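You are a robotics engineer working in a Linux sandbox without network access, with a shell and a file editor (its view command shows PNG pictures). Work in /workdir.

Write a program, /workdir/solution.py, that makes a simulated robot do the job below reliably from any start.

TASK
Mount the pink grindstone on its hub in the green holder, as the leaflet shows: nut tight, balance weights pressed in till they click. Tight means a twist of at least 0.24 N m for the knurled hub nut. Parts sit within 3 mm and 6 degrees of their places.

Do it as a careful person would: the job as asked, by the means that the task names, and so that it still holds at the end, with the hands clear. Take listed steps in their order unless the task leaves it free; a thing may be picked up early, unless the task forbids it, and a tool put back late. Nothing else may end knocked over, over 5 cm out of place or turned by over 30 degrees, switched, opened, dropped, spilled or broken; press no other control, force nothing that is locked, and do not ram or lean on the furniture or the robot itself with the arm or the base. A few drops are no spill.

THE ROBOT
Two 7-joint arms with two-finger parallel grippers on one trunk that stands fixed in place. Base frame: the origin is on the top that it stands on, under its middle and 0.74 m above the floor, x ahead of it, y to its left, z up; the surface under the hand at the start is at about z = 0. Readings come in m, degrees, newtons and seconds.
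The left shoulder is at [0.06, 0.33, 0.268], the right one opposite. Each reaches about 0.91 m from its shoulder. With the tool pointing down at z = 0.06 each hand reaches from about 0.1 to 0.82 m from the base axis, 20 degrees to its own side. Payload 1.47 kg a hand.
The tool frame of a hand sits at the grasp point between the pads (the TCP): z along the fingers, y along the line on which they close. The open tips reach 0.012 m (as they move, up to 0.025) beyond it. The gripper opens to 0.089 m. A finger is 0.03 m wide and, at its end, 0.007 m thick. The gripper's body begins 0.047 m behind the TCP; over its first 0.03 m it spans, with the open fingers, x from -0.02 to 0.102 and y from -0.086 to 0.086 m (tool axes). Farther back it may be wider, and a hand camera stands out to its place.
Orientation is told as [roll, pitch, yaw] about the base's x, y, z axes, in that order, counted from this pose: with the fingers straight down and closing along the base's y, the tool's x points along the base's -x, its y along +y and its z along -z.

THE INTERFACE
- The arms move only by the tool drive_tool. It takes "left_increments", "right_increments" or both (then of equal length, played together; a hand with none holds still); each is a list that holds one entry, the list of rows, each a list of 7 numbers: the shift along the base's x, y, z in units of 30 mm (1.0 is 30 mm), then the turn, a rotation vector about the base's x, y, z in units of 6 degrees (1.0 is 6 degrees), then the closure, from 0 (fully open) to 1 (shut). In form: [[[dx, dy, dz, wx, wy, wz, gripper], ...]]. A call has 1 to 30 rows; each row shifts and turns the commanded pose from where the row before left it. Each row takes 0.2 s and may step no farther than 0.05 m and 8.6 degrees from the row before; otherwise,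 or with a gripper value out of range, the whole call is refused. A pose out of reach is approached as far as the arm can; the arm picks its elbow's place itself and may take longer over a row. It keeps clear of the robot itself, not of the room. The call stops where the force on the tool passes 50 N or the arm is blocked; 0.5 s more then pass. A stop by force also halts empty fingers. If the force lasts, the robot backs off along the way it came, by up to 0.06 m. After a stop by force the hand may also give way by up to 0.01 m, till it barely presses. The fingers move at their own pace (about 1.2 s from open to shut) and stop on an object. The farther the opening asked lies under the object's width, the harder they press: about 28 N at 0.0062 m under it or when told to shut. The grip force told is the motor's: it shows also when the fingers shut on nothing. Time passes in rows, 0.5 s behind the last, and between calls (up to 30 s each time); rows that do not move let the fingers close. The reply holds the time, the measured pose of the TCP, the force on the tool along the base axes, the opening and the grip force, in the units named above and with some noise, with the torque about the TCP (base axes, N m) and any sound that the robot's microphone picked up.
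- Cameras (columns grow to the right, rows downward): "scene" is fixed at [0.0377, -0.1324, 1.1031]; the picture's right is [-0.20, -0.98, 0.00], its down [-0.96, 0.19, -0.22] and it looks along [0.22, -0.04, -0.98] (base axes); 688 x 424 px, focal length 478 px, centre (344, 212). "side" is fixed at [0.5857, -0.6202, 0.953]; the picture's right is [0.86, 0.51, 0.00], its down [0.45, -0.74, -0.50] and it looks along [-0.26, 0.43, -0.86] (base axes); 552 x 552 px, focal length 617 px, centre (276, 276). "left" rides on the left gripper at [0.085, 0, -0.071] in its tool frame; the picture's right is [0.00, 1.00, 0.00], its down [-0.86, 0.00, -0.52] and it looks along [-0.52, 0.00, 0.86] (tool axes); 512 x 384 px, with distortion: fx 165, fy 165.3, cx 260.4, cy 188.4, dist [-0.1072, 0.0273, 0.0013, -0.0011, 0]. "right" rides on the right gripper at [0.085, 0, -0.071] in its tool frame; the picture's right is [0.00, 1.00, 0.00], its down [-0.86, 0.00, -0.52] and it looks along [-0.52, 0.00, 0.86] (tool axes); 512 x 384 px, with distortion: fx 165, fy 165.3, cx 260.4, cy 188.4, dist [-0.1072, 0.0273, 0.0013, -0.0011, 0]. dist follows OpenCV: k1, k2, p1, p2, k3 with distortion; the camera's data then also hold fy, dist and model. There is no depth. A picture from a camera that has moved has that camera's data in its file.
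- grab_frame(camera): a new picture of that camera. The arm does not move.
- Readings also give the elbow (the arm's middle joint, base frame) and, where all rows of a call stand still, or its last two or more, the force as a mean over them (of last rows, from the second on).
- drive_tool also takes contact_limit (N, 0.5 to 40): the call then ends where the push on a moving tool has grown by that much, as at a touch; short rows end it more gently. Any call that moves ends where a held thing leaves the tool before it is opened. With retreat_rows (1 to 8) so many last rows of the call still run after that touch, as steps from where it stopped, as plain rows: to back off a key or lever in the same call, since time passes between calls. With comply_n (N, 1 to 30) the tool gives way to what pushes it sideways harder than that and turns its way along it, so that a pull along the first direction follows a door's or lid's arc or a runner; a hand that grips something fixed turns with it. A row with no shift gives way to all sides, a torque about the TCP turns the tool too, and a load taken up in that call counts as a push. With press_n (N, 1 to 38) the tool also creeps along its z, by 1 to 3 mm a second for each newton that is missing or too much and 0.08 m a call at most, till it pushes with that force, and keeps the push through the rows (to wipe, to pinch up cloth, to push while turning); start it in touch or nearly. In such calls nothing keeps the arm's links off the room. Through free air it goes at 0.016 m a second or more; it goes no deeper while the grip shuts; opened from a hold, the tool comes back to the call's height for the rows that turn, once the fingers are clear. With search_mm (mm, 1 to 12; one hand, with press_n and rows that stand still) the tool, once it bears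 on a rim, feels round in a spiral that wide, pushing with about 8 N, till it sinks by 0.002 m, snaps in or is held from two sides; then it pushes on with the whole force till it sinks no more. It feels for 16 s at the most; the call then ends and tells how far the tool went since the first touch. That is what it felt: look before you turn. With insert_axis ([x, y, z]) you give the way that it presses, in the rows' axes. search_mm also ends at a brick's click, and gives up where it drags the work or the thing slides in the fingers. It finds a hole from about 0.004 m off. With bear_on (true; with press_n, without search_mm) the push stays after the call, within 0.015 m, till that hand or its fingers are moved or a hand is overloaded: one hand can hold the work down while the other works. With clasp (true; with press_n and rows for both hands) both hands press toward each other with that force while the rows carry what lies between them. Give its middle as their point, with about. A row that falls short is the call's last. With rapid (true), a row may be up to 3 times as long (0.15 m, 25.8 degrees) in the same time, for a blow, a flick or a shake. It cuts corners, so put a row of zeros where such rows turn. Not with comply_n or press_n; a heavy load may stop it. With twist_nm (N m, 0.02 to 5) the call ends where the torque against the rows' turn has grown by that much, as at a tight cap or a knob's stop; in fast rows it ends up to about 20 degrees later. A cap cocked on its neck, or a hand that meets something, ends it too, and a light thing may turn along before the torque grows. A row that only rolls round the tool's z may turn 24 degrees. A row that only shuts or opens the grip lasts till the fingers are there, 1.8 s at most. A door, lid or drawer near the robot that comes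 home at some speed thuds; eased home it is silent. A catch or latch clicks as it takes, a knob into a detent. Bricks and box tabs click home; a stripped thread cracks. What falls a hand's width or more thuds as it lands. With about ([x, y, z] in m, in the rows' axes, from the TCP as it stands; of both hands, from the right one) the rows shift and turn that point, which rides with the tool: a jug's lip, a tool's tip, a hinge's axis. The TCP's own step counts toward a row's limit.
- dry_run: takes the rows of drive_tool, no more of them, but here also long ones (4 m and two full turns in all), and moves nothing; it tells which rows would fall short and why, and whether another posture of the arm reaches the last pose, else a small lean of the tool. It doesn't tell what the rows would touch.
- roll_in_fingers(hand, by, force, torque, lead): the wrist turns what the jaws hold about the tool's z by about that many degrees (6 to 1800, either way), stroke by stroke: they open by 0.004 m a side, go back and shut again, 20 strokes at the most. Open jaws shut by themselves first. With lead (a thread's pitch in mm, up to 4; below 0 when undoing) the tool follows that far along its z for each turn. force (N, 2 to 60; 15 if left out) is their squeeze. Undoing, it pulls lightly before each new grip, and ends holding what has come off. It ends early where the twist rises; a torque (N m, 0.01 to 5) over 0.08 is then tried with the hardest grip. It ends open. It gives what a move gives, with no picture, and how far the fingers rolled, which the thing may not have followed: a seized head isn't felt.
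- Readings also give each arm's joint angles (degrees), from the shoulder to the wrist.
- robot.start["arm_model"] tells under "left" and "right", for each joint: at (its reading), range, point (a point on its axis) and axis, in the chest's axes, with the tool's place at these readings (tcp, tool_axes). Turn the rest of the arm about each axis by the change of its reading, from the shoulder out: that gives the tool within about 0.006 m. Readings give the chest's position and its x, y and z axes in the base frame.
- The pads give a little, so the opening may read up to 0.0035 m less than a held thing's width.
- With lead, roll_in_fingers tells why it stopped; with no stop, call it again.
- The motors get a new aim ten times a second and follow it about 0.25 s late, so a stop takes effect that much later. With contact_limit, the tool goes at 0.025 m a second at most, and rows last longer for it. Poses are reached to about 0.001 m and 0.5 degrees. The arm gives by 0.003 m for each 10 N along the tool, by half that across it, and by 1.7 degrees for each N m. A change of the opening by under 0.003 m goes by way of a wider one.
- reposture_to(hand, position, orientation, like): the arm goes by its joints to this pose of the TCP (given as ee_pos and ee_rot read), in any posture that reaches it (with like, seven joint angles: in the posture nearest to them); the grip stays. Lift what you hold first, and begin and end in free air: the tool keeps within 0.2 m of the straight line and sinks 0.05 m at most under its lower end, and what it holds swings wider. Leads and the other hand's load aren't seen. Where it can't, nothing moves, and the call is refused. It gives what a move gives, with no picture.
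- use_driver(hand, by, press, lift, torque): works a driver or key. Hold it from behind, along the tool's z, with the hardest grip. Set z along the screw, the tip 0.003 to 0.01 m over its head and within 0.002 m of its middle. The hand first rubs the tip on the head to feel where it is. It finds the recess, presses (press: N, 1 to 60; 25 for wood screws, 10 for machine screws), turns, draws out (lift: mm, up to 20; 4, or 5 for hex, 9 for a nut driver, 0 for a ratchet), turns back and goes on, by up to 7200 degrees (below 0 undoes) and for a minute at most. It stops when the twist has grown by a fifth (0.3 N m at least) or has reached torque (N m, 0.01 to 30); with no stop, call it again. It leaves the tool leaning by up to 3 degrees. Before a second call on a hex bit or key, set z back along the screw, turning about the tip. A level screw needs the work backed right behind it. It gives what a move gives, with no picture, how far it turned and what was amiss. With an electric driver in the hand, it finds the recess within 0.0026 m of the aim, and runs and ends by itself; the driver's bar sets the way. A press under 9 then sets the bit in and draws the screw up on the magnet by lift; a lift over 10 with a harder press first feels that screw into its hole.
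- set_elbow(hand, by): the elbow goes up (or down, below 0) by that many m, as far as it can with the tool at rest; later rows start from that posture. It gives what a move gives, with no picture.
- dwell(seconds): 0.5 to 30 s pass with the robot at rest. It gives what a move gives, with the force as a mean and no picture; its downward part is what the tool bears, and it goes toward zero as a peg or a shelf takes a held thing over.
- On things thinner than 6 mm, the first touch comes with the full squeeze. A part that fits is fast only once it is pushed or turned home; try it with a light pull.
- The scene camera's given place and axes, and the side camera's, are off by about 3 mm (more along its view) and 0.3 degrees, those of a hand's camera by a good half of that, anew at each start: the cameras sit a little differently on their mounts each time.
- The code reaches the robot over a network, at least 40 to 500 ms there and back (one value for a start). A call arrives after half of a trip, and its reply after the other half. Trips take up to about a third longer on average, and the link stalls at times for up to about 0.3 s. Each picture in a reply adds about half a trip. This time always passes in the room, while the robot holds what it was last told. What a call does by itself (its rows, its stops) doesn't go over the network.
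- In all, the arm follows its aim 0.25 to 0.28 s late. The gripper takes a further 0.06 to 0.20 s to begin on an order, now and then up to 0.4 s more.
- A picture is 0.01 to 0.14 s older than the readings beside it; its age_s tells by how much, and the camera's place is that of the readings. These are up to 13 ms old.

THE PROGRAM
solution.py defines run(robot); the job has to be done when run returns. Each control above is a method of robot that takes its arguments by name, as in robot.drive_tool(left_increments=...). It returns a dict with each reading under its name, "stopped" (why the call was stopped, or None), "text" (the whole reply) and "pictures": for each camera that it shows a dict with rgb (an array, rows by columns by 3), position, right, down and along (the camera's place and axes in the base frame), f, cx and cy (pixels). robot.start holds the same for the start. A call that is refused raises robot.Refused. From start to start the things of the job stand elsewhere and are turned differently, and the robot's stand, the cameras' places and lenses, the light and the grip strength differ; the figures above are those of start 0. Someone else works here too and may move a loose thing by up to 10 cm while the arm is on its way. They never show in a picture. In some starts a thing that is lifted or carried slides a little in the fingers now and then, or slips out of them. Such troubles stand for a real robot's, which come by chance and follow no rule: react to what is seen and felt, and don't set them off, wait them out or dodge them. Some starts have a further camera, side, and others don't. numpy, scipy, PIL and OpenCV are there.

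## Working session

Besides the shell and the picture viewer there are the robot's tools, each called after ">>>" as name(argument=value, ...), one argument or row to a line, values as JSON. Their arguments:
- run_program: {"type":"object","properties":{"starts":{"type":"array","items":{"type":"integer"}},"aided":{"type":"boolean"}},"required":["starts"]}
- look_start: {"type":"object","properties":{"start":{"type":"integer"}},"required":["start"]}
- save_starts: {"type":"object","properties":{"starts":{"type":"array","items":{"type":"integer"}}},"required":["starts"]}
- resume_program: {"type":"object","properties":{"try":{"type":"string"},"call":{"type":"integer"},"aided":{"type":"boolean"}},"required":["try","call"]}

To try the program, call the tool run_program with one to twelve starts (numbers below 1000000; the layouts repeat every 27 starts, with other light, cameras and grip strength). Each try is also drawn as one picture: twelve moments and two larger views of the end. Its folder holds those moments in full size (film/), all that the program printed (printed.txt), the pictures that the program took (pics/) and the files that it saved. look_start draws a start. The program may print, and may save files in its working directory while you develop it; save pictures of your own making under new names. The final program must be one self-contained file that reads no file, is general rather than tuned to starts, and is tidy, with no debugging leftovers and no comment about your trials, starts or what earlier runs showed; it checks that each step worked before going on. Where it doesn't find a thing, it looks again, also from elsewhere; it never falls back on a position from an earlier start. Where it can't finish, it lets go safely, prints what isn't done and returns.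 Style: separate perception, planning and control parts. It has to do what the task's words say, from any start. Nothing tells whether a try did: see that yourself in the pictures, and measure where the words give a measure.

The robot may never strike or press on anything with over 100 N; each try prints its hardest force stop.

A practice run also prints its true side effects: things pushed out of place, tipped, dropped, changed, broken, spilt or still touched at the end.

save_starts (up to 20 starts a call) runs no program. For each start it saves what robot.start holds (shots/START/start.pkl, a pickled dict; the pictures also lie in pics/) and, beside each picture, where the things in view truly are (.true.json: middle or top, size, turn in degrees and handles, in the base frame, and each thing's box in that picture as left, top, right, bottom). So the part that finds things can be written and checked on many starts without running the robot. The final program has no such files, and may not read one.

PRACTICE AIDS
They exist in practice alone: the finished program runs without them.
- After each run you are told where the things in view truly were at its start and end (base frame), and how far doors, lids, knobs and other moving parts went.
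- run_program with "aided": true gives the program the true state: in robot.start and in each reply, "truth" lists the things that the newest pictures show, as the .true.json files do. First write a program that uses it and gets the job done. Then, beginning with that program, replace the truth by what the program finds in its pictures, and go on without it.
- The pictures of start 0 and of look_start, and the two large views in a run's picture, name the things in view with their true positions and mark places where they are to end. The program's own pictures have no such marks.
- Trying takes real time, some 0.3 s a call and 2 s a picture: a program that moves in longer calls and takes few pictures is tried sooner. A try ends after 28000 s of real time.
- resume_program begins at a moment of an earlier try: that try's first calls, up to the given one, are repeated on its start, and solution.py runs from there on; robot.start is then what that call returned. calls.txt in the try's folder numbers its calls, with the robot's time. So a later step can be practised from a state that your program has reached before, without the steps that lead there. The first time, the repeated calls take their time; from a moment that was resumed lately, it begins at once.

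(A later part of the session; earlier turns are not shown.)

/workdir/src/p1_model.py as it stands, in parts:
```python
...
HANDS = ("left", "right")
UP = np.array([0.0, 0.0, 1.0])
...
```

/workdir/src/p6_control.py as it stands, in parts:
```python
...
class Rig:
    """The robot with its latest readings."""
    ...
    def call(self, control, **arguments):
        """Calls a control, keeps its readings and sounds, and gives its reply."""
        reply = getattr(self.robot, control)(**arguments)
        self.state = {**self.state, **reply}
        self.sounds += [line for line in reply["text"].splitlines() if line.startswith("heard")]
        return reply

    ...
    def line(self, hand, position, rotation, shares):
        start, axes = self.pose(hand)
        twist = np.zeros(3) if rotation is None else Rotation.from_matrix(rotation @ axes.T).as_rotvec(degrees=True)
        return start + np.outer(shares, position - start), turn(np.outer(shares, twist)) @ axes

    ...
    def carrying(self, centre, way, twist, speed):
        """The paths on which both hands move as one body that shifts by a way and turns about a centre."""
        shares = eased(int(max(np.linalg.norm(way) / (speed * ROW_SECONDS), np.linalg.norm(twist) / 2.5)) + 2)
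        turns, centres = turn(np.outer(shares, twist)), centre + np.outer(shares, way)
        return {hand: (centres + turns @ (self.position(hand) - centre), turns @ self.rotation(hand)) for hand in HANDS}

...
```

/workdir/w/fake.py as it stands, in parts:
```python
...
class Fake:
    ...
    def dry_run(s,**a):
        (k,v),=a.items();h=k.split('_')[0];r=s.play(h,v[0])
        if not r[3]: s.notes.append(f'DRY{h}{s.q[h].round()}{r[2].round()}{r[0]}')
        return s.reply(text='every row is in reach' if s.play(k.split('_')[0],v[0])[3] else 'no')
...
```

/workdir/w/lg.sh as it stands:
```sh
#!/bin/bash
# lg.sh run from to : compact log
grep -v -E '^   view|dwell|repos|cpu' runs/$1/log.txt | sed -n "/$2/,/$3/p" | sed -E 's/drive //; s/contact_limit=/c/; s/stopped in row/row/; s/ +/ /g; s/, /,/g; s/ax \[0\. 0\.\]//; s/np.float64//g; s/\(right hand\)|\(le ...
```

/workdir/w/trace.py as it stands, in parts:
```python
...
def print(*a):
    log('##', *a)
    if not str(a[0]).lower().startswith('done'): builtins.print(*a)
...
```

```bash
cd /workdir; cat src/p6_control.py src/p7_scout.py
```

```text
# ======================================================================================
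# Control: the robot's moves and readings
# ======================================================================================

ROW_SECONDS, ROW_SHIFT, ROW_TURN, MOST_ROWS = 0.2, 0.03, 6.0, 30


def eased(count):
    """Shares of a way, row by row, that start and end gently and then rest for a row."""
    share = np.append(np.arange(1, count + 1) / count, 1.0)
    return share * share * (3 - 2 * share)


class Rig:
    """The robot with its latest readings."""

    def __init__(self, robot):
        self.robot, self.state = robot, robot.start
        self.chains = {hand: Chain(robot.start, hand) for hand in HANDS}
        self.asked_opening = {hand: self.opening(hand) for hand in HANDS}
        self.mounts = {hand: self.mount(hand, robot.start["pictures"][hand]) for hand in HANDS}
        self.mount_errors, self.bench_colours = {}, {}
        self.sounds = []

    def position(self, hand):
        return np.array(self.state[hand + "_ee_pos"])

    def rotation(self, hand):
        return Rotation.from_euler("xyz", self.state[hand + "_ee_rot"], degrees=True).as_matrix() @ TOOL_DOWN

    def pose(self, hand):
        return self.position(hand), self.rotation(hand)

    def opening(self, hand):
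        return float(np.clip(self.state[hand + "_gripper_width"], 0, FULL_OPENING))

    def force(self, hand):
        return np.array(self.state[hand + "_contact_force"])

    def moment(self, hand):
        return np.array(self.state[hand + "_moment"])

    def joints(self):
        return {hand: np.array(self.state[hand + "_joint angles"]) for hand in HANDS}

    def stance(self, hand):
        return Stance(hand, *self.pose(hand), self.joints()[hand])

    def call(self, control, **arguments):
        """Calls a control, keeps its readings and sounds, and gives its reply."""
        reply = getattr(self.robot, control)(**arguments)
        self.state = {**self.state, **reply}
        self.sounds += [line for line in reply["text"].splitlines() if line.startswith("heard")]
        return reply

    def mount(self, hand, picture):
        """The place and the axes of a hand's camera in the tool's axes."""
        position, rotation = self.pose(hand)
        return np.array([picture["position"] - position] + [picture[axis] for axis in CAMERA_AXES]) @ rotation

    def view(self, camera, picture):
        if camera in HANDS:
            position, rotation = self.pose(camera)
            offset, *axes = self.mounts[camera] @ rotation.T
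            picture = {**picture, **dict(zip(CAMERA_AXES, axes)), "position": position + offset}
        links = np.vstack([MAST] + [np.vstack([self.chains[hand].column, self.chains[hand].links(joints)[0]])
                                    for hand, joints in self.joints().items()])
        hands = [(*self.pose(hand), hand_boxes(self.opening(hand), self.opening(hand))) for hand in HANDS]
        view = View(camera, picture, links, hands, self.bench_colours.get(camera))
        self.bench_colours[camera] = view.bench_colour
        view.remount(self.mount_errors.get(camera, np.zeros(6)))
        return view

    def look(self, *cameras):
        """New views, taken with the arms at rest."""
        self.rest()
        return [self.view(camera, self.call("grab_frame", camera=camera)["pictures"][camera]) for camera in cameras]

    def rest(self, seconds=0.5):
        self.call("dwell", seconds=seconds)

    def rows(self, hand, positions, rotations):
        """The rows that take a hand from where it is through the given poses."""
        positions = np.vstack([self.position(hand), positions])
        rotations = np.concatenate([self.rotation(hand)[None], rotations])
        turns = Rotation.from_matrix(rotations[1:] @ rotations[:-1].transpose(0, 2, 1)).as_rotvec(degrees=True)
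        closure = np.full(len(turns), 1 - self.asked_opening[hand] / FULL_OPENING)
        return np.column_stack([np.diff(positions, axis=0) / ROW_SHIFT, turns / ROW_TURN, closure]).tolist()

    def follow(self, paths, **options):
        """Takes each hand along its path of poses; gives the reason if that was stopped."""
        rows = {hand: self.rows(hand, *path) for hand, path in paths.items()}
        for first in range(0, len(next(iter(rows.values()))), MOST_ROWS):
            batch = {hand + "_increments": [rows[hand][first:first + MOST_ROWS]] for hand in rows}
            stopped = self.call("drive_tool", **batch, **options)["stopped"]
            if stopped:
                return stopped
        return None

    def line(self, hand, position, rotation, shares):
        start, axes = self.pose(hand)
        twist = np.zeros(3) if rotation is None else Rotation.from_matrix(rotation @ axes.T).as_rotvec(degrees=True)
        return start + np.outer(shares, position - start), turn(np.outer(shares, twist)) @ axes

    def move(self, hand, position, rotation=None, speed=0.1, **options):
        """A straight move that starts and ends gently."""
        angle = 0.0 if rotation is None else Rotation.from_matrix(rotation @ self.rotation(hand).T).magnitude()
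        count = max(np.linalg.norm(position - self.position(hand)) / (speed * ROW_SECONDS), np.degrees(angle) / 4.5)
        return self.follow({hand: self.line(hand, position, rotation, eased(int(count) + 2))}, **options)

    def align(self, hand, position, rotation, speed=0.1, **options):
        """A move, and further ones that take out what the arm has lagged behind."""
        for _ in range(3):
            stopped = self.move(hand, position, rotation, speed, **options)
            if stopped or np.linalg.norm((position - self.position(hand)) * [1, 1, 0.6]) < 0.0008:
                break
        return stopped

    def shift(self, hand, way, **options):
        return self.move(hand, self.position(hand) + way, **options)

    def move_both(self, ways, speed, **options):
        """Shifts both hands together, each by its own way."""
        shares = eased(int(max(map(np.linalg.norm, ways.values())) / (speed * ROW_SECONDS)) + 2)
        return self.follow({hand: self.line(hand, self.position(hand) + ways[hand], None, np.append(shares, 1.0))
                            for hand in HANDS}, **options)

    def carrying(self, centre, way, twist, speed):
        """The paths on which both hands move as one body that shifts by a way and turns about a centre."""
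        shares = eased(int(max(np.linalg.norm(way) / (speed * ROW_SECONDS), np.linalg.norm(twist) / 2.5)) + 2)
        turns, centres = turn(np.outer(shares, twist)), centre + np.outer(shares, way)
        return {hand: (centres + turns @ (self.position(hand) - centre), turns @ self.rotation(hand)) for hand in HANDS}

    def feel(self, hands, way, force, speed=0.008):
        """Moves hands at an even pace till a touch; tells whether there was one."""
        count = int(np.linalg.norm(way) / (speed * ROW_SECONDS)) + 1
        shares = np.arange(1, count + 1) / count
        paths = {hand: self.line(hand, self.position(hand) + way, None, shares) for hand in hands}
        return self.follow(paths, contact_limit=force) is not None

    def stand(self, hand, count, **options):
        """Rows that do not move."""
        return self.follow({hand: self.line(hand, self.position(hand), None, np.ones(count))}, **options)

    def set_opening(self, hand, opening):
        opening = float(np.clip(opening, 0, FULL_OPENING))
        if abs(opening - self.asked_opening[hand]) > 1e-4:
            self.asked_opening[hand] = opening
            self.stand(hand, 1)

    def screw(self, hand, torque):
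        """Rolls a nut down its thread till something stops it; tells whether that was the torque."""
        for _ in range(5):
            stopped = self.call("roll_in_fingers", hand=hand, by=1800, force=20, torque=torque,
                                lead=THREAD_LEAD_MM)["stopped"]
            if stopped:
                break
        self.asked_opening[hand] = self.opening(hand)
        return "rose to the torque" in (stopped or "")

    def heard_click(self):
        """Whether a catch has snapped in, and not popped out again, since the sounds were cleared."""
        catches = [sound for sound in self.sounds if "snap" in sound or "pop" in sound]
        return bool(catches) and catches[-1].rfind("snap") > catches[-1].rfind("pop")

    def reaches(self, hand, position, rotation):
        """Whether the robot itself finds a straight move within its reach."""
        rows = self.rows(hand, *self.line(hand, position, rotation, np.linspace(0.1, 1, 10)))
        return "every row is in reach" in self.robot.dry_run(**{hand + "_increments": [rows]})["text"]

    def reposture(self, stance):
        """Goes to a stance by the joints; tells whether the robot took that on."""
        hand = stance.hand
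        angles = Rotation.from_matrix(stance.rotation @ TOOL_DOWN).as_euler("xyz", degrees=True)
        try:
            self.call("reposture_to", hand=hand, position=stance.position.tolist(),
                      orientation=angles.tolist(), like=stance.joints.tolist())
        except self.robot.Refused:
            return False
        return True

    def feel_way(self, stance):
        """Takes the tool slowly along the way that the joints would make to a stance, till any touch."""
        joints = self.joints()[stance.hand]
        count = int(np.abs(stance.joints - joints).sum() / 2.5) + 2
        positions, rotations, _, _ = self.chains[stance.hand].forward(np.linspace(joints, stance.joints, count))
        positions += np.linspace(self.position(stance.hand) - positions[0], stance.position - positions[-1], count)
        self.follow({stance.hand: (positions, rotations)}, contact_limit=10)
        return True

    def is_at(self, stance):
        return (np.linalg.norm(self.position(stance.hand) - stance.position) < 0.005
                and alike(self.stance(stance.hand), stance))


class Pilot:
    """Takes the arms from stance to stance, and keeps track of what they hold."""

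    def __init__(self, rig, planner):
        self.rig, self.planner = rig, planner
        self.held = dict.fromkeys(HANDS)

    def reach(self, goal, other_stays=False):
        """Goes to a stance; tells whether the hand got there."""
        hand, rig = goal.hand, self.rig
        for travel in (rig.reposture, rig.feel_way):
            idle = self.planner.arm_spheres(other(hand), rig.joints()[other(hand)])
            routes = self.planner.routes(rig.stance(hand), goal, rig.opening(hand), self.held[hand],
                                         idle if other_stays else idle[:0])
            for route in itertools.islice(routes, 6):
                swept = self.planner.arm_spheres(hand, sweep([stance.joints for stance in [rig.stance(hand)] + route]))
                if (other_stays or self.make_way(other(hand), swept)) and travel(route[0]):
                    for before, stance in zip(route, route[1:]):
                        self.check_hold(hand)
                        if not (rig.is_at(before) and travel(stance)):
                            break
                    self.check_hold(hand)
                    if rig.is_at(goal):
                        return True
                    break
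        return False

    def reach_any(self, stances, other_stays=False):
        """Goes to the cheapest of the stances that can be reached; gives it, or None."""
        ranked = by_cost(stances, self.rig.joints())
        return next((stance for stance in ranked[:5] if self.reach(stance, other_stays)), None)

    def holds(self, hand):
        """Whether the opening still fits the held part."""
        return -0.0024 < self.rig.opening(hand) - self.held[hand].shape.grip_width < 0.003

    def check_hold(self, hand):
        if self.held[hand] and not self.holds(hand):
            raise Setback(f"the {self.held[hand].kind} slipped out of the {hand} hand")

    def make_way(self, hand, needed):
        """Moves an idle arm aside if it is near the space that the other one needs; tells whether that is free."""
        def room(stance):
            return min(sphere_gaps(self.planner.arm_spheres(hand, stance.joints), needed).min(), 0.12)

        needed = np.vstack([needed, needed - [0, 0, 0.1, 0]])
        present = room(self.rig.stance(hand))
        if present < 0.05:
            self.reach_any([replace(rest, cost=rest.cost - 30 * room(rest)) for rest in self.planner.rests(hand)
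                            if room(rest) > max(present + 0.01, -0.02)], other_stays=True)
        return room(self.rig.stance(hand)) > -0.025


# ======================================================================================
# The job
# ======================================================================================

SURVEY_SIDES = {"left": (0.38, 0.2), "right": (-0.33, -0.17)}


def find_bench(rig):
    """The holder and the leaflet, with the views that showed them."""
    cameras = list(rig.robot.start["pictures"])
    views = [rig.view(camera, picture) for camera, picture in rig.robot.start["pictures"].items()]
    for _ in range(4):
        holder = find_holder(views)
        leaflet = holder and find_leaflet(views, holder)
        if leaflet:
            holder.yaw = leaflet.yaw + wrap(holder.yaw - leaflet.yaw, 90)
            return Bench(holder, leaflet, [np.zeros(3)] + [chain.shoulder for chain in rig.chains.values()]), views
        for hand in HANDS:
            homeward = unit((rig.chains[hand].shoulder - rig.position(hand)) * [1, 1, 0])
            rig.shift(hand, 0.05 * homeward + 0.02 * UP, contact_limit=8)
        views += rig.look(*cameras)
    raise Trouble("no picture shows the holder and the leaflet")


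class Scout:
    """Takes the cameras to where they show what is needed, and keeps the knowledge of the bench fresh."""

    def __init__(self, pilot):
        self.pilot, self.rig, self.planner, self.bench = pilot, pilot.rig, pilot.planner, pilot.planner.bench
        self.doubted = set()

    def look(self, *cameras):
        views = self.rig.look(*cameras)
        for view in views:
            view.screens = list(self.bench.parts)
        return views

    def look_from(self, eyes, hands=HANDS, pitches=(5, 20), yaws=YAWS):
        """A view from one of the given places, if a hand gets to any."""
        stance = self.pilot.reach_any([stance for hand in hands for stance in self.planner.outlooks(
            hand, eyes, pitches, self.rig.opening(hand), yaws)])
        return self.look(stance.hand) if stance else []

    def look_over(self, hand, depth, side):
        """A view from high over a place in the holder's axes, or from nearer to the holder."""
        places = [[depth * (2 * share - 1), side * share, 0.27] for share in (1.0, 0.85, 0.7, 0.5)]
        return self.look_from(self.bench.holder.to_base(places), [hand])

    def survey(self, views):
        """Calibrates the hands' cameras on the holder and finds everything on the bench."""
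        bench = self.bench
        for hand, sides in SURVEY_SIDES.items():
            for side in sides:
                views += self.look_over(hand, -0.04, side)
            views += self.circle_holder(hand)
        bench.holder, self.rig.mount_errors = calibrate(views, bench.holder)
        for view in views:
            view.remount(self.rig.mount_errors.get(view.camera, np.zeros(6)))
        bench.leaflet = find_leaflet(views, bench.holder) or bench.leaflet
        bench.fixtures = find_fixtures(bench, views)
        bench.note(find_loose_parts(bench, views, *bench.bounds()))
        if any(len(bench.loose(kind)) < count for kind, count in COUNTS.items()):
            self.search_bench()
        bench.surveyed = True

    def circle_holder(self, hand):
        """Close views of the holder from four sides, in turn along the fingers and from straight above."""
        rotations, views = tool_rotation(0.0, YAWS), []
        wrists = np.copysign(1, self.rig.joints()[hand][6]) * np.array([135, 45, -45, -135])
        for wrist, aside in zip(wrists, (0.06, 0.0, 0.06, 0.0)):
            stances = self.planner.stances(
                hand, self.bench.holder.origin + 0.105 * UP - aside * rotations[:, :, 0], rotations, np.zeros(3),
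                hand_boxes(FULL_OPENING, FULL_OPENING), self.planner.obstacles(), least=0.012)
            if self.pilot.reach_any([replace(stance, cost=abs(stance.joints[6] - wrist)) for stance in stances]):
                views += self.look(hand)
        return views

    def search_bench(self):
        views = [view for hand, sides in SURVEY_SIDES.items() for side in (1.1 * sides[0], 0.6 * sides[1])
                 for depth in (-0.14, 0.08) for view in self.look_over(hand, depth, side)]
        self.bench.note(find_loose_parts(self.bench, views, *self.bench.bounds()))

    def search_near(self, point):
        """Looks afresh, from three sides, at the bench around a point."""
        point, inward, views = point * [1, 1, 0], self.bench.holder.origin - point * [1, 1, 0], []
        for offset in 0.085 * heading(self.bench.holder.yaw + np.array([70.0, 180.0, 290.0])):
            views += self.look_from([point + offset + share * inward + 0.24 * UP for share in (0.0, 0.25, 0.5)])
        self.bench.note(find_loose_parts(self.bench, views, point - 0.18, point + 0.18))

    def lose(self, part):
        """Forgets a part that is not where it was thought to be, and looks for it."""
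        if part in self.bench.parts:
            self.bench.parts.remove(part)
        self.search_near(part.middle)

    def loose(self, kind):
        """The loose parts of a kind; at least one."""
        if not self.bench.loose(kind):
            self.search_bench()
        if not self.bench.loose(kind):
            raise Trouble(f"no loose {kind} is to be seen in a pose from which it can be mounted")
        return self.bench.loose(kind)

    @staticmethod
    def confirm(part, views):
        """Makes a part's place more exact; false if the views show that it is not there."""
        if not best_views(views, part.middle):
            return True
        seen, support = fit_resting(views, [part], 0.004)
        if support < LEAST_SUPPORT[part.kind]:
            return False
        part.foot, part.axis = seen.foot, seen.axis
        return True

    def expect(self, part, views):
        """Makes sure that a part and its neighbours are where they are thought to be, or else looks for them."""
        if not self.confirm(part, views):
            self.lose(part)
            raise Setback(f"the {part.kind} is no longer where it was seen")
        strays = [stray for stray in self.strayed(views, part.middle) if stray.kind not in self.doubted]
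        if strays:
            self.doubted.add(strays[0].kind)
            self.search_near(strays[0].middle)
            raise Setback(f"a {strays[0].kind} nearby did not show where it was seen")

    def strayed(self, views, point):
        """The loose parts near a point that the views should show plainly, but do not."""
        def plain(part):
            points = part_spheres(part)[::5, :3]
            return any(in_sight(view, points, part.kind).all() for view in best_views(views, part.middle))

        return [part for part in self.bench.loose() if level_gap(part.middle, point) < 0.2 and plain(part)
                and fit_resting(views, [part], 0.004)[1] < 0.8 * LEAST_SUPPORT[part.kind]]

    def circle_stack(self, count):
        """Close views of the stack from several sides, with the nearer hand."""
        hand = min(HANDS, key=lambda hand: np.linalg.norm(self.rig.position(hand) - self.bench.holder.origin))
        views, first = [], azimuth(self.rig.rotation(hand)[:, 0])
        for bearing in first + np.arange(count) * 120.0:
            eyes = [self.bench.holder.origin + 0.05 * heading(bearing + swerve) + 0.225 * UP for swerve in (0, 35, -35)]
            views += self.look_from(eyes, [hand], (0,), bearing + np.array([180.0, 150.0, 210.0]))
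        if len(views) < 2:
            views += self.look(hand)
        return views
```

```bash
cd /workdir; W=330 w/lg.sh 019_start12 'Done: first blotter' 'Setback' | tail -40
```

```text
## Done: first blotter on.
>> take [stone [ 486.8 -296.8 30. ] ; Cradle(opening=0.085,touch=-0.005,bearings={'left': (180.0),'right': (335.0)},swing=-5.0)]
 225.4 l [ 315.2 -148.2 154.3] [0.0,0.2,180.0] F [-0.5,0.3,-0.5] Mz -0.01 w 0.085 0.1 
 230.9 r [ 205.2 -452.6 387.6] [0.0,0.0,140.1] F [0.7,0.4,0.3] Mz 0.03 w 0.0853 0.0 
 FIT confirm stone [ 487.2 -296.8 30. ]  s0.69 ERR [0.2 0.2 0. ] tilt 0 yaw -61.0
 241.4 l [ 400.6 -296.4 72.4] [-0.1,33.1,179.9] F [0.5,-0.1,-0.3] Mz -0.02 w 0.085 0.0 
 241.4 r [ 566.2 -333.5 74. ] [-0.1,33.0,-25.0] F [0.2,0.5,0.5] Mz 0.02 w 0.0853 0.0 
 FIT confirm stone [ 487.3 -296.8 30. ]  s0.68 ERR [0.3 0.2 0. ] tilt 0 yaw -61.0
 248.1 l c6 [ 398.8 -296.6 29.1] [-0.2,33.1,179.9] F [-0.2,-0.3,0.1] Mz 0.04 w 0.085 0.1 
 248.1 r c6 [ 565.2 -333.9 27. ] [-0.1,33.0,-25.0] F [-0.7,-0.4,0.3] Mz -0.02 w 0.0853 0.1 
 250.2 l c6 [ 407.2 -297.1 26.9] [-0.1,33.1,179.9] F [0.9,0.8,0.0] Mz 0.04 w 0.085 0.0 
 250.2 r c6 [ 561.5 -330.1 27. ] [-0.1,33.0,-25.0] F [-0.6,-0.1,0.9] Mz -0.03 w 0.0853 0.0 
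 252.1 l [ 410.7 -297.7 26.8] [-0.1,33.0,180.0] F [-0.8,0.4,-1.0] Mz 0.03 w 0.0856 0.5 
 252.1 r [ 558.2 -329.2 27.9] [-0.1,33.0,-25.0] F [-0.1,0.1,-0.7] Mz 0.01 w 0.0853 0.0 
 254.1 l [ 411.1 -296.9 26.4] [0.0,32.9,-179.8] F [-3.9,1.5,-1.7] Mz 0.17 w 0.086 1.5 
 254.1 r [ 556.5 -330.1 27.6] [-0.1,32.7,-25.2] F [4.2,-2.3,-1.7] Mz -0.04 w 0.0855 1.2 
 256.4 l [ 411.5 -297. 26. ] [-0.2,32.4,-179.7] F [-6.7,3.1,-0.5] Mz 0.33 w 0.0866 2.2 
 256.4 r [ 555.2 -330.6 29. ] [-0.1,32.6,-25.4] F [7.8,-3.1,-3.6] Mz -0.14 w 0.0859 1.7 
 259.4 l [ 411.8 -296.7 36.8] [-0.2,32.4,-179.7] F [-6.8,2.6,-3.6] Mz 0.35 w 0.0866 2.5 
 259.4 r [ 555.7 -330.4 39.8] [-0.1,32.6,-25.4] F [7.1,-3.8,0.2] Mz -0.09 w 0.0859 2.0 
 261.6 l [ 412.1 -296.6 36.3] [-0.2,32.5,-179.7] F [-9.4,3.5,-3.5] Mz 0.39 w 0.0866 5.0 
 261.6 r [ 555.8 -330.4 40.5] [-0.1,32.5,-25.3] F [8.5,-4.7,-0.2] Mz -0.05 w 0.086 2.7 
 FIT check_hold stone [ 486.9 -296.7 41.6] ax [-2.1 0.8] s0.68 ERR [-0.4 0.4 -0.4] tilt 2 yaw -63.0
 269.0 l [ 412.1 -297.2 133.3] [-0.2,32.2,180.0] F [-8.2,4.1,-3.2] Mz 0.34 w 0.0858 3.6 
 269.0 r [ 555.8 -331.3 135.9] [-0.1,32.9,-25.7] F [8.3,-4.0,-2.0] Mz 0.0 w 0.086 2.5 
<< take True
 FIT check_hold stone [ 487.1 -297.9 137.9] ax [-1.3 0.7] s0.67 ERR [-0.1 0.2 -0.1] tilt 1 yaw -63.0
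## Setback: the arms cannot both reach the stone's next place.
```

```bash
cd /workdir; grep -n -i "dry" runs/019_start12/calls.txt | head -20; sed -n 1,3p runs/019_start12/calls.txt; cat w/dbg.py; cat w/trace.py; cat w/build.sh
```

```text
44:44 101.2 s dry_run
79:79 168.1 s dry_run
115:115 238.4 s dry_run
116:116 238.9 s dry_run
126:126 256.8 s dry_run
127:127 257.2 s dry_run
133:133 265.2 s dry_run
134:134 265.7 s dry_run
139:139 272.6 s dry_run
140:140 273.1 s dry_run
164:164 320.4 s dry_run
165:165 320.8 s dry_run
176:176 339.7 s dry_run
177:177 340.2 s dry_run
183:183 347.8 s dry_run
184:184 348.3 s dry_run
189:189 355.1 s dry_run
190:190 355.4 s dry_run
214:214 407.1 s dry_run
215:215 407.5 s dry_run
1 3.3 s reposture_to
2 4.7 s dwell
3 5.1 s grab_frame

# ---- development wrapper ----
import pickle, time, traceback, builtins
np.set_printoptions(precision=4, suppress=True, linewidth=220)
DBG = {'n': 0, 'calls': 0, 'truth': {}, 'tag': '', 'cpu': time.process_time()}
def log(*a):
    with open('log.txt', 'a') as f: builtins.print(*a, file=f)
def print(*a):
    log('##', *a); builtins.print(*a)
_call, _view = Rig.call, Rig.view
def _where():
    return '/'.join(f.name for f in traceback.extract_stack() if f.name not in ('run', '<module>', '_dview', '_where', 'look', '<listcomp>', '<lambda>', '_w', 'main', '_dcall') and 'solution' in f.filename)
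def _dcall(self, control, **a):
    cpu = time.process_time() - DBG['cpu']
    if cpu > 3: log('   cpu %.1f' % cpu)
    try:
        r = _call(self, control, **a)
    except self.robot.Refused as e:
        log('   REFUSED', control, a if control != 'drive_tool' else '', str(e)[:300]); raise
    finally: DBG['cpu'] = time.process_time()
    DBG['calls'] += 1
    if control == 'grab_frame':
        DBG['truth'] = r.get('truth')
        return r
    hs = [h for h in HANDS if h + '_increments' in a or a.get('hand') == h]
    if hs: DBG['hs'] = hs
    for h in DBG.get('hs', []):
        log(f"   {r['time_s']:6.1f} {control[:5]} {h[0]}", ' '.join(f'{k}={v}' for k, v in a.items() if not k.endswith('ments') and k not in ('hand', 'position', 'orientation', 'like', 'about', 'insert_axis', 'seconds')),
              (np.array(r[h + '_ee_pos']) * 1000).round(1), r[h + '_ee_rot'], 'F', r[h + '_contact_force'], 'Mz', r[h + '_moment'][2], 'w', r[h + '_gripper_width'], r[h + '_gripper_force'],
              ('dq%.0f' % np.abs(np.array(a['like']) - r[h + '_joint angles']).max()) if 'like' in a else '', 'STOP ' + r['stopped'][:160] if r['stopped'] else '')
    for l in r['text'].split('\n'):
        if l and not l.startswith(('left_', 'right_', 'chest', 'time_s', 'stopped')) and 'joints allow' not in l: log('      >', l[:250])
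    return r
def _dview(self, camera, picture):
    v = _view(self, camera, picture)
    truth = DBG['truth'] if DBG['calls'] else self.robot.start.get('truth')
    v.id = DBG['n']; DBG['n'] += 1; v.truth = truth
    p = {k: x for k, x in picture.items() if k != 'rgb'}; p['png'] = cv2.imencode('.png', picture['rgb'])[1].tobytes()
    p['position'] = v.given_origin; p.update(zip(CAMERA_AXES, v.given_axes))
    tag = DBG['tag'] or _where()
    pickle.dump(dict(camera=camera, picture=p, links=v.links, hands=v.hands, colour=v.bench_colour, error=self.mount_errors.get(camera), truth=truth, tag=tag, time=self.state['time_s']), open(f'v{v.id:03d}.pkl', 'wb'))
    log(f'   view {v.id} {camera} {tag}')
    return v
Rig.call, Rig.view = _dcall, _dview
KIND = {'wheel hub': 'hub', 'blue card blotter': 'blotter', 'pink grindstone': 'stone', 'outer flange': 'flange', 'knurled hub nut': 'nut', 'brass balance weight': 'weight'}
def truepart(t):
    k = KIND[t['name']]; c = np.array(t['centre'])
    if t['tilt'] > 45:
        ax = heading(float(t['yaw']) - 90); return Part(k, c - ax * SHAPES[k].height / 2, ax)
    return Part(k, np.array([c[0], c[1], t['foot_top_z'][0]]))

def _tr(kind, near):
    T = [t for t in DBG['truth'] or [] if KIND.get(t['name']) == kind]
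    if not T: return ''
    t = min(T, key=lambda t: np.linalg.norm(t['centre'] - near))
    return f"ERR {((near - t['centre']) * 1000).round(1)} tilt {t['tilt']} yaw {t['yaw']}"
def _ps(p): return f"{p.kind} {(p.foot * 1000).round(1)} ax {np.degrees(p.axis[:2]).round(1)}"
def _wrapfit(name):
    f = globals()[name]
    def _w(*a, **k):
        r = f(*a, **k)
        who = traceback.extract_stack()[-2].name
        if who not in ('find_parts', 'fit_resting', 'fit_held', 'fit_stacked') and not (who in ('strayed', '<listcomp>') and r[1] > 0.8 * LEAST_SUPPORT[r[0].kind]):
            log('   FIT', who, _ps(r[0]), 's%.2f' % r[1], _tr(r[0].kind, r[0].middle))
        return r
    globals()[name] = _w
for _n in ('fit_resting', 'fit_held', 'fit_stacked', 'fit_part'): _wrapfit(_n)
def _show(x):
    if isinstance(x, Part): return _ps(x)
    if isinstance(x, Stance): return f"{x.hand} {(x.position * 1000).round()} yaw {wrap(azimuth(x.rotation[:, 1]) - 90):.0f} pitch {np.degrees(np.arctan2(x.rotation[2, 0], -x.rotation[2, 2])):.0f} c{x.cost:.1f}"
    if isinstance(x, (list, tuple)): return '[' + '; '.join(map(_show, x)) + ']'
    if isinstance(x, View): return 'v%d' % x.id
    if isinstance(x, (float, np.floating)): return '%.4f' % x
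    return str(x) if isinstance(x, (str, int, bool, np.bool_, np.ndarray, Cradle, type(None))) else '.'
def _wrapm(cls, name, before=True):
    f = getattr(cls, name) if cls else globals()[name]
    def _w(*a, **k):
        if before: log('>>', name, _show(a[1:]))
        r = f(*a, **k)
        if r is not None: log('<<', name, _show(r))
        return r
    setattr(cls, name, _w) if cls else globals().__setitem__(name, _w)
for _c, _ns in ((Handler, 'grasp set_aside release press'), (Rig, 'feel_way'), (Scout, 'search_near search_bench'), (Bench, 'note'), (StoneBearer, 'take'), (Job, 'inspect inspect_weight inspect_nut press_home')):
    for _n in _ns.split(): _wrapm(_c, _n)
for _c, _ns in ((Handler, 'rise'), (None, 'find_holes')):
    for _n in _ns.split(): _wrapm(_c, _n, False)
_cal = calibrate
def calibrate(views, holder):
    r = _cal(views, holder); log('CALIB', r)
    pickle.dump(dict(holder=(r[0].origin, r[0].yaw), errors=r[1]), open('calib.pkl', 'wb'))
    return r
_cg = Handler.check_grip
def _w(self, hand):
    h = self.pilot.held[hand]; _cg(self, hand); g = self.pilot.held[hand]
    log('   HELD', h.kind, 'moved', ((g.middle - h.middle) * 1000).round(1), 'pitch %.1f -> %.1f' % (pitch_of(h), pitch_of(g)), 'before:', _tr(h.kind, h.moved(self.rig.rotation(hand), self.rig.position(hand)).middle))
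Handler.check_grip = _w
def print(*a):
    log('##', *a)
    if not str(a[0]).lower().startswith('done'): builtins.print(*a)
_run = run
def run(robot):
    try: _run(robot)
    except Exception:
        log(traceback.format_exc()); builtins.print('CRASH', traceback.format_exc().splitlines()[-1])
#!/bin/bash
cd /workdir; cat src/p[0-9]*.py "$@" > solution.py; python3 -m py_compile solution.py && wc -l solution.py
```

```bash
cd /workdir; ls runs/019_start12 | head -20; ls runs/019_start12/film; head -c 1500 runs/019_start12/log.txt
```

```text
calib.pkl
calls.txt
film
film.png
log.txt
pics
printed.txt
solution.py
v000.pkl
v001.pkl
v002.pkl
v003.pkl
v004.pkl
v005.pkl
v006.pkl
v007.pkl
v008.pkl
v009.pkl
v010.pkl
v011.pkl
00_0s.png
01_27s.png
02_53s.png
03_99s.png
04_128s.png
05_161s.png
06_214s.png
07_270s.png
08_348s.png
09_430s.png
10_541s.png
11_656s.png
   view 0 scene find_bench
   view 1 right find_bench
   view 2 left find_bench
   view 3 side find_bench
      3.3 repos l  [129.3  23.3 191.5] [-0.2, 5.0, -30.3] F [-0.4, -0.2, 0.2] Mz -0.01 w 0.0889 0.1 dq1 
      4.7 dwell l  [129.8  22.9 191.7] [-0.1, 5.1, -30.2] F [0.5, -0.6, 0.5] Mz -0.02 w 0.0889 0.1  
   view 4 left survey/look_over/look_from
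      7.8 repos l  [266.2 -64.5 192.2] [-0.1, 4.9, 0.2] F [-0.3, -0.3, -0.5] Mz -0.01 w 0.0889 0.0 dq4 
      9.2 dwell l  [266.2 -64.5 192.2] [-0.1, 4.9, 0.2] F [0.2, -0.1, 0.2] Mz -0.04 w 0.0889 0.0  
   view 5 left survey/look_over/look_from
     13.9 repos r  [ 314.2 -422.1  308.2] [0.1, 0.1, 159.8] F [0.8, 0.0, 0.1] Mz 0.0 w 0.0888 0.0 dq1 
     15.8 repos l  [ 416.  -194.3  104.8] [-0.1, 0.1, -15.1] F [-0.7, -0.3, 0.2] Mz -0.03 w 0.0889 0.1 dq0 
     17.2 dwell l  [ 415.7 -193.8  104.7] [-0.2, -0.1, -15.1] F [0.0, 0.0, 0.4] Mz 0.01 w 0.0889 0.1  
   view 6 left survey/circle_holder
     21.6 repos l  [ 358.2 -178.4  105.1] [-0.2, 0.0, 75.0] F [0.8, 0.0, 0.7] Mz 0.02 w 0.0889 0.1 dq3 
     23.0 dwell l  [ 358.1 -178.4  105.1] [-0.2, 0.0, 75.0] F [-0.7, 0.9, -0.1] Mz 0.02 w 0.0889 0.2  
   view 7 left survey/circle_holder
     26.6 repos l  [ 301.1 -163.2  104.6] [0.2, 0.1, 165.1] F [-0.4, 0.6, 0.5] Mz 0.0 w 0.0889 0.0 dq1 
     28.1 dwell l  [ 301.2 -163.3  104.7] [0.2, 0.1, 165.0] F [0.2, 0.0, 0.2] Mz -0.01 w 0.0889 0.1  
   view 8 left survey/circle_holder
     31.5 repos l  [ 358.4 -178.8  105.1] [0.0, 0.1, -105.1] F [0.
```

```bash
cd /workdir; cat > w/t_dry.py <<'EOF'

def run(robot):
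    rig = Rig.__new__(Rig)
    rig.robot, rig.state, rig.sounds = robot, robot.start, []
    rig.call("dwell", seconds=0.5)
    rig.asked_opening = {h: 0.085 for h in HANDS}
    foot = np.array([0.4871, -0.2979, 0.1379])
    paths = rig.carrying(foot, np.array([0.358, -0.1785, 0.139]) - foot, -5 * UP, 0.05)
    rows = {h: rig.rows(h, *rig.line(h, p[-1], a[-1], np.linspace(0.1, 1, 10))) for h, (p, a) in paths.items()}
    for h in HANDS:
        print(h, robot.dry_run(**{h + "_increments": [rows[h]]})["text"][:700])
    print('both', robot.dry_run(**{h + "_increments": [rows[h]] for h in HANDS})["text"][:700])
EOF
w/build.sh w/t_dry.py
```

```text
2283 solution.py
```

>>> resume_program(
  try="019_start12",
  call=138,
)

```text
start 12: the program ran to its end; ended at 274 s after 4 calls; force stops 0; side effects: gw stone is still touched; picture: runs/020_start12/film.png
truly, at the start (base frame, m): wheel hub middle [0.067, -0.199, 0.035], turned 93.0 degrees; blue card blotter middle [0.183, 0.001, 0.021], turned -29.0 degrees; pink grindstone middle [0.487, -0.297, 0.038], turned -61.0 degrees; blue card blotter middle [0.267, -0.046, 0.021], turned -29.0 degrees; outer flange middle [0.118, -0.091, 0.006], turned -81.0 degrees; knurled hub nut middle [0.288, -0.336, 0.01], turned -94.0 degrees; brass balance weight middle [0.452, -0.068, 0.012], turned -43.0 degrees; brass balance weight middle [0.483, -0.103, 0.012], turned -165.0 degrees; brass balance weight middle [0.435, -0.519, 0.012], turned 161.0 degrees; wheel rest middle [0.487, -0.297, 0.019], turned -61.0 degrees; weight block middle [0.47, -0.392, 0.007], turned -45.0 degrees; leaflet middle [0.518, 0.079, 0.133], turned -41.0 degrees; blotter board middle [0.225, -0.022, 0.013],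 turned -29.0 degrees; black crate middle [0.887, -0.223, 0.052], turned -42.0 degrees
truly, at the end (base frame, m): wheel hub middle [0.357, -0.173, 0.066], turned 45.0 degrees; blue card blotter middle [0.183, 0.001, 0.021], turned -29.0 degrees; pink grindstone middle [0.487, -0.298, 0.146], turned -63.0 degrees; blue card blotter middle [0.357, -0.173, 0.056], turned -29.0 degrees; outer flange middle [0.118, -0.091, 0.006], turned -81.0 degrees; knurled hub nut middle [0.288, -0.336, 0.01], turned -94.0 degrees; brass balance weight middle [0.452, -0.068, 0.012], turned -43.0 degrees; brass balance weight middle [0.483, -0.103, 0.012], turned -165.0 degrees; brass balance weight middle [0.435, -0.519, 0.012], turned 161.0 degrees; wheel rest middle [0.487, -0.297, 0.019], turned -61.0 degrees; weight block middle [0.47, -0.392, 0.007], turned -45.0 degrees; blotter board middle [0.225, -0.022, 0.013], turned -29.0 degrees; black crate middle [0.887, -0.223, 0.052], turned -42.0 degrees; leaflet middle [0.518, 0.079, 0.133], turned -41.0 degrees
left left hand would fall short: row 4, 5, 6, 7, 8, 9, 10 (row 4: the arm would meet the other arm; short by 0.007 m and 0.0 degrees; another posture of the arm reaches the last pose)
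right every row is in reach
both every row is in reach
```

```bash
cd /workdir; grep -n "##\|>> take\|<< take" runs/019_start12/log.txt | cut -c1-200 | head -20; awk 'NR>=1' runs/019_start12/log.txt | sed -n '/ 27[3-9]\.[0-9] /,/room had/p' | grep -v "view \|dwell\|repos" | sed 's/  */ /g; s/, /,/g; s/drive //; s/contact_limit=/c/' | cut -c1-190 | head -100
```

```text
109:## Done: hub into the holder.
156:## Done: first blotter on.
157:>> take [stone [ 486.8 -296.8   30. ] ax [0. 0.]; Cradle(opening=0.085, touch=-0.005, bearings={'left': np.float64(180.0), 'right': np.float64(335.0)}, swing=-5.0)]
196:<< take True
202:## Setback: the arms cannot both reach the stone's next place.
231:>> take [stone [ 491.2 -301.9   34.2] ax [10.7 -5. ]; Cradle(opening=0.085, touch=-0.009, bearings={'left': np.float64(175.0), 'right': np.float64(335.0)}, swing=0.0)]
270:<< take True
276:## Setback: the arms cannot both reach the stone's next place.
307:>> take [stone [ 490.4 -290.7   21.6] ax [16.1  5.6]; Cradle(opening=0.085, touch=0.007, bearings={'left': np.float64(175.0), 'right': np.float64(335.0)}, swing=-5.0)]
344:## Setback: the stone is no longer where it was seen.
382:## Setback: room had to be made beside the stone.
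419:## Setback: room had to be made beside the stone.
456:## Setback: room had to be made beside the stone.
492:## Setback: room had to be made beside the stone.
493:## Stopped: 7 attempts have failed. Not done: stone on, second blotter on, outer flange on, nut on the stud, nut tight, first weight in, second weight in, third weight in.
 FIT fit_fallen nut [ 91.6 276.9 14.5] ax [ 56.3 -10.7] s0.15 ERR [-187.6 611.2 4.5] tilt 0 yaw -94.0
 FIT fit_fallen nut [ 34.8 273.9 14.5] ax [ 0. -57.3] s0.00 ERR [-253.2 600.9 4.5] tilt 0 yaw -94.0
 FIT fit_fallen nut [ 773.7 -433.1 14.5] ax [-17.2 -54.6] s0.09 ERR [ 483. -105.7 4.5] tilt 0 yaw -94.0
 FIT fit_fallen weight [447.5 -74.9 6. ] ax [30.2 48.7] s0.38 ERR [ 1.6 2.9 -6. ] tilt 0 yaw -43.0
 FIT fit_fallen weight [ 478.9 -104.9 6. ] ax [51.7 24.6] s0.43 ERR [ 6.3 3. -6. ] tilt 0 yaw -165.0
>> note [[stone [ 486.8 -296.8 30. ] ax [0. 0.]; blotter [183. 1.5 20. ] ax [0. 0.]; blotter [266.8 -45.5 20. ] ax [0. 0.]; flange [117.9 -91.1 -0. ] ax [0. 0.]; hub [ 66.9 -198.2 -0. ] ax [
 cpu 26.0
 93.2 r [ 358.8 -178.4 105.2] [-0.2,-0.1,-15.0] F [-0.3,-0.5,0.2] Mz -0.04 w 0.0392 0.0 
>> grasp [hub [ 66.9 -198.2 -0. ] ax [0. 0.]; right [ 105. -133. 181.] yaw -120 pitch -30 c1.5; hub [25.1 0. 52.8] ax [-28.6 0. ]]
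 FIT confirm hub [ 67.2 -198.9 -0. ] ax [0. 0.] s0.51 ERR [ 0.2 0.1 -0.5] tilt 0 yaw 93.0
 103.5 r [ 84.3 -169.3 110.1] [0.0,-29.9,-120.2] F [0.1,0.5,0.2] Mz -0.02 w 0.0392 0.1 
 FIT confirm hub [ 67.1 -199.1 -0. ] ax [0. 0.] s0.55 ERR [ 0.1 -0.1 -0.5] tilt 0 yaw 93.0
 109.6 r c5 [ 69. -194.6 59.3] [0.0,-30.0,-120.3] F [-0.2,0.7,0.0] Mz -0.01 w 0.0392 0.0 
 111.2 r c5 [ 69. -194.2 59.3] [0.3,-30.3,-119.9] F [-0.5,1.0,0.2] Mz 0.0 w 0.0392 0.2 
 112.8 r c5 [ 69.7 -195. 57.8] [0.0,-29.9,-119.8] F [0.4,-0.3,0.2] Mz 0.01 w 0.0392 0.0 
 114.5 r [ 69.7 -194.8 57.8] [0.0,-29.9,-119.8] F [0.3,0.3,0.5] Mz -0.03 w 0.0244 24.7 
 116.4 r [ 69.7 -195.3 65.2] [0.0,-29.9,-119.8] F [-0.5,0.2,-2.7] Mz -0.02 w 0.0244 25.3 
 119.1 r [ 105.5 -133.5 181.9] [-0.5,-29.9,-120.0] F [-0.6,-0.3,-3.4] Mz 0.03 w 0.0244 24.3 
<< grasp True
 FIT check_grip hub [ 356.8 -172.7 122.8] ax [0. 0.] s0.51 ERR [-0.2 -0.7 0.3] tilt 0 yaw 93.0
 HELD hub moved [-0. 0. 0.] pitch -30.0 -> -30.0 before: ERR [-0.2 -0.7 0.3] tilt 0 yaw 93.0
 127.6 r c6 [ 360.1 -169.3 115.8] [0.0,-30.1,-120.1] F [0.2,0.5,-4.5] Mz 0.02 w 0.0244 25.0 
 FIT check_grip hub [ 357.4 -173.7 58. ] ax [ 0. -0.] s0.52 ERR [-0.6 -0.7 0.5] tilt 0 yaw 93.0
 HELD hub moved [ 0. 0. -0.] pitch -30.0 -> -30.0 before: ERR [-0.6 -0.7 0.5] tilt 0 yaw 93.0
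 131.5 r c6 [ 358.6 -168.4 105.1] [0.0,-30.1,-119.6] F [0.3,0.8,-3.8] Mz 0.0 w 0.0244 25.0 
 133.1 r c6 [ 360. -168.2 106. ] [0.0,-30.0,-120.1] F [0.4,0.2,-3.4] Mz 0.0 w 0.0244 25.0 
<< rise 0.0162
 134.9 r c5 [ 359.7 -169.4 102.9] [0.0,-30.0,-120.1] F [0.3,0.1,-3.7] Mz 0.0 w 0.0244 25.4 STOP stopped in row 4 (right hand): the force on the tool changed by as much as was asked; the comm
<< rise 0.0131
 139.3 r press_n=6 twist_nm=0.15 [ 360.7 -172.9 99.5] [0.2,-30.3,-171.8] F [-0.4,-0.3,-2.9] Mz 0.03 w 0.0244 25.3 STOP stopped in row 17 (right hand): the torque grew by the amount asked; th
 142.2 r press_n=6 [ 361. -172.4 90.4] [0.2,-30.4,-171.5] F [-0.2,0.2,0.7] Mz 0.16 w 0.0244 25.0 
>> release [right]
 144.1 r [ 361. -172.4 90.4] [0.1,-30.4,-171.4] F [-0.3,0.6,0.0] Mz 0.01 w 0.0394 0.1 
 146.0 r [ 370.7 -172.8 104.4] [0.1,-30.4,-171.9] F [-1.0,0.5,-0.2] Mz -0.01 w 0.0394 0.1 
 148.0 r [ 369.1 -172.5 151.6] [0.1,-30.4,-171.9] F [-0.3,-0.7,-0.3] Mz -0.02 w 0.0394 0.1 
<< release hub [ 355.6 -173.4 32.6] ax [0.4 0.2]
>> inspect [hub; 0.0320]
 FIT inspect hub [ 356. -173.5 30.3] ax [ 0.4 -0.6] s0.65 ERR [-0.7 -0.9 -1.2] tilt 0 yaw 44.0
<< inspect True
## Done: hub into the holder.
 160.7 l [205.8 207.6 387.9] [0.2,-0.1,140.0] F [0.0,-0.2,-0.9] Mz -0.02 w 0.0722 0.0 
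>> grasp [blotter [266.8 -45.5 20. ] ax [0. 0.]; left [267. -46. 140.] yaw 90 pitch 0 c1.4; blotter [ 0. 0. 17.2] ax [0. 0.]]
 FIT confirm blotter [266.6 -46.1 20. ] ax [0. 0.] s0.86 ERR [-0.4 -0.1 0. ] tilt 0 yaw -29.0
 170.4 l [267.4 -46. 56.5] [-0.2,0.1,90.1] F [-0.1,0.0,-0.4] Mz 0.0 w 0.0722 0.0 
 FIT confirm blotter [266.5 -46.3 20. ] ax [0. 0.] s0.84 ERR [-0.5 -0.3 0. ] tilt 0 yaw -29.0
 174.6 l c5 [265.4 -46.3 37.9] [-0.2,0.1,90.1] F [-0.3,-0.3,0.7] Mz 0.03 w 0.0722 0.0 
 176.1 l c5 [266.4 -46.4 35.8] [0.3,0.2,89.6] F [1.3,0.7,-0.7] Mz 0.01 w 0.0722 0.1 
 177.6 l c5 [267.3 -46.3 37.3] [-0.2,-0.4,90.1] F [0.7,0.7,0.8] Mz -0.01 w 0.0722 0.1 
 179.6 l [267.3 -46.3 37.3] [-0.2,-0.4,90.1] F [-0.1,-0.2,-0.9] Mz 0.02 w 0.0582 7.4 
 181.5 l [266.8 -45.7 45.8] [-0.2,-0.4,90.1] F [-0.7,0.4,0.1] Mz 0.0 w 0.0582 6.7 
 183.8 l [266.2 -45.6 139.3] [0.1,0.1,90.0] F [-0.1,-0.1,0.6] Mz 0.0 w 0.0582 6.9 
<< grasp True
 FIT check_grip blotter [ 357.2 -173.1 123.1] ax [0.1 0.1] s0.66 ERR [ 0.2 -1.1 0.1] tilt 1 yaw -29.0
 HELD blotter moved [0. 0. 0.] pitch 0.0 -> 0.0 before: ERR [ 0.2 -1.1 0.1] tilt 1 yaw -29.0
 191.1 l c6 [ 356.9 -173.2 112.3] [0.1,0.1,90.0] F [-0.1,-0.2,0.1] Mz -0.02 w 0.0582 7.1 
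 FIT check_grip blotter [ 356.9 -173.2 94.9] ax [0.1 0.1] s0.67 ERR [-0.1 -1.2 -0.1] tilt 1 yaw -29.0
 HELD blotter moved [-0. -0. 0.] pitch 0.0 -> -0.0 before: ERR [-0.1 -1.2 -0.1] tilt 1 yaw -29.0
 195.1 l c6 [ 356.5 -172.2 102.6] [-0.3,-0.1,90.1] F [0.2,0.4,0.9] Mz -0.01 w 0.0582 7.5 
 196.7 l c6 [ 356.6 -173.2 102.6] [0.2,0.0,90.1] F [0.0,1.2,1.2] Mz -0.02 w 0.0582 7.1 
<< rise 0.0303
 201.6 l c5 [ 357.4 -173. 74.6] [0.2,-0.1,90.1] F [-2.1,0.7,1.7] Mz 0.0 w 0.0582 7.4 STOP stopped in row 20 (left hand): the force on the tool changed by as much as was asked; the commanded 
>> release [left]
 203.2 l [ 356.5 -173.3 74.8] [0.2,-0.1,90.1] F [-0.3,0.0,0.0] Mz -0.01 w 0.0723 0.0 
 205.1 l [ 357.2 -173.1 89.1] [0.2,-0.1,90.1] F [-0.2,-0.4,0.0] Mz 0.0 w 0.0723 0.0 
 207.4 l [ 358.1 -173.8 154.1] [0.2,-0.1,90.1] F [-0.3,-0.9,0.3] Mz 0.03 w 0.0723 0.1 
<< release blotter [ 357.3 -173.1 57.3] ax [ 0.2 -0.1]
>> inspect [blotter; 0.0550]
 FIT inspect blotter [ 357. -172.8 54.5] ax [-0.3 -1.3] s0.79 ERR [ 0. 0.1 -0.5] tilt 0 yaw -29.0
<< inspect True
## Done: first blotter on.
>> take [stone [ 486.8 -296.8 30. ] ax [0. 0.]; Cradle(opening=0.085,touch=-0.005,bearings={'left': np.float64(180.0),'right': np.float64(335.0)},swing=-5.0)]
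 cpu 7.7
 225.4 l [ 315.2 -148.2 154.3] [0.0,0.2,180.0] F [-0.5,0.3,-0.5] Mz -0.01 w 0.085 0.1 
 230.9 r [ 205.2 -452.6 387.6] [0.0,0.0,140.1] F [0.7,0.4,0.3] Mz 0.03 w 0.0853 0.0 
 FIT confirm stone [ 487.2 -296.8 30. ] ax [0. 0.] s0.69 ERR [0.2 0.2 0. ] tilt 0 yaw -61.0
 241.4 l [ 400.6 -296.4 72.4] [-0.1,33.1,179.9] F [0.5,-0.1,-0.3] Mz -0.02 w 0.085 0.0 
 241.4 r [ 566.2 -333.5 74. ] [-0.1,33.0,-25.0] F [0.2,0.5,0.5] Mz 0.02 w 0.0853 0.0 
 FIT confirm stone [ 487.3 -296.8 30. ] ax [0. 0.] s0.68 ERR [0.3 0.2 0. ] tilt 0 yaw -61.0
 248.1 l c6 [ 398.8 -296.6 29.1] [-0.2,33.1,179.9] F [-0.2,-0.3,0.1] Mz 0.04 w 0.085 0.1 
 248.1 r c6 [ 565.2 -333.9 27. ] [-0.1,33.0,-25.0] F [-0.7,-0.4,0.3] Mz -0.02 w 0.0853 0.1 
 250.2 l c6 [ 407.2 -297.1 26.9] [-0.1,33.1,179.9] F [0.9,0.8,0.0] Mz 0.04 w 0.085 0.0 
 250.2 r c6 [ 561.5 -330.1 27. ] [-0.1,33.0,-25.0] F [-0.6,-0.1,0.9] Mz -0.03 w 0.0853 0.0 
 252.1 l [ 410.7 -297.7 26.8] [-0.1,33.0,180.0] F [-0.8,0.4,-1.0] Mz 0.03 w 0.0856 0.5 
 252.1 r [ 558.2 -329.2 27.9] [-0.1,33.0,-25.0] F [-0.1,0.1,-0.7] Mz 0.01 w 0.0853 0.0 
 254.1 l [ 411.1 -296.9 26.4] [0.0,32.9,-179.8] F [-3.9,1.5,-1.7] Mz 0.17 w 0.086 1.5 
 254.1 r [ 556.5 -330.1 27.6] [-0.1,32.7,-25.2] F [4.2,-2.3,-1.7] Mz -0.04 w 0.0855 1.2 
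 256.4 l [ 411.5 -297. 26. ] [-0.2,32.4,-179.7] F [-6.7,3.1,-0.5] Mz 0.33 w 0.0866 2.2 
 256.4 r [ 555.2 -330.6 29. ] [-0.1,32.6,-25.4] F [7.8,-3.1,-3.6] Mz -0.14 w 0.0859 1.7 
 259.4 l [ 411.8 -296.7 36.8] [-0.2,32.4,-179.7] F [-6.8,2.6,-3.6] Mz 0.35 w 0.0866 2.5 
 259.4 r [ 555.7 -330.4 39.8] [-0.1,32.6,-25.4] F [7.1,-3.8,0.2] Mz -0.09 w 0.0859 2.0 
 261.6 l [ 412.1 -296.6 36.3] [-0.2,32.5,-179.7] F [-9.4,3.5,-3.5] Mz 0.39 w 0.0866 5.0 
 261.6 r [ 555.8 -330.4 40.5] [-0.1,32.5,-25.3] F [8.5,-4.7,-0.2] Mz -0.05 w 0.086 2.7 
 FIT check_hold stone [ 486.9 -296.7 41.6] ax [-2.1 0.8] s0.68 ERR [-0.4 0.4 -0.4] tilt 2 yaw -63.0
 269.0 l [ 412.1 -297.2 133.3] [-0.2,32.2,180.0] F [-8.2,4.1,-3.2] Mz 0.34 w 0.0858 3.6 
 269.0 r [ 555.8 -331.3 135.9] [-0.1,32.9,-25.7] F [8.3,-4.0,-2.0] Mz 0.0 w 0.086 2.5 
<< take True
 FIT check_hold stone [ 487.1 -297.9 137.9] ax [-1.3 0.7] s0.67 ERR [-0.1 0.2 -0.1] tilt 1 yaw -63.0
## Setback: the arms cannot both reach the stone's next place.
 275.9 l [ 411.3 -296.4 133.1] [-0.1,32.2,179.9] F [-1.9,0.7,-3.2] Mz 0.06 w 0.0854 1.5 STOP stopped in row 3 (left hand): the held thing left the tool; the commanded pose is now the measure
 275.9 r [ 556. -330.8 134.6] [-0.1,32.9,-25.9] F [1.0,-0.4,-3.0] Mz -0.02 w 0.0859 0.6 STOP stopped in row 3 (left hand): the held thing left the tool; the commanded pose is now the measure
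```

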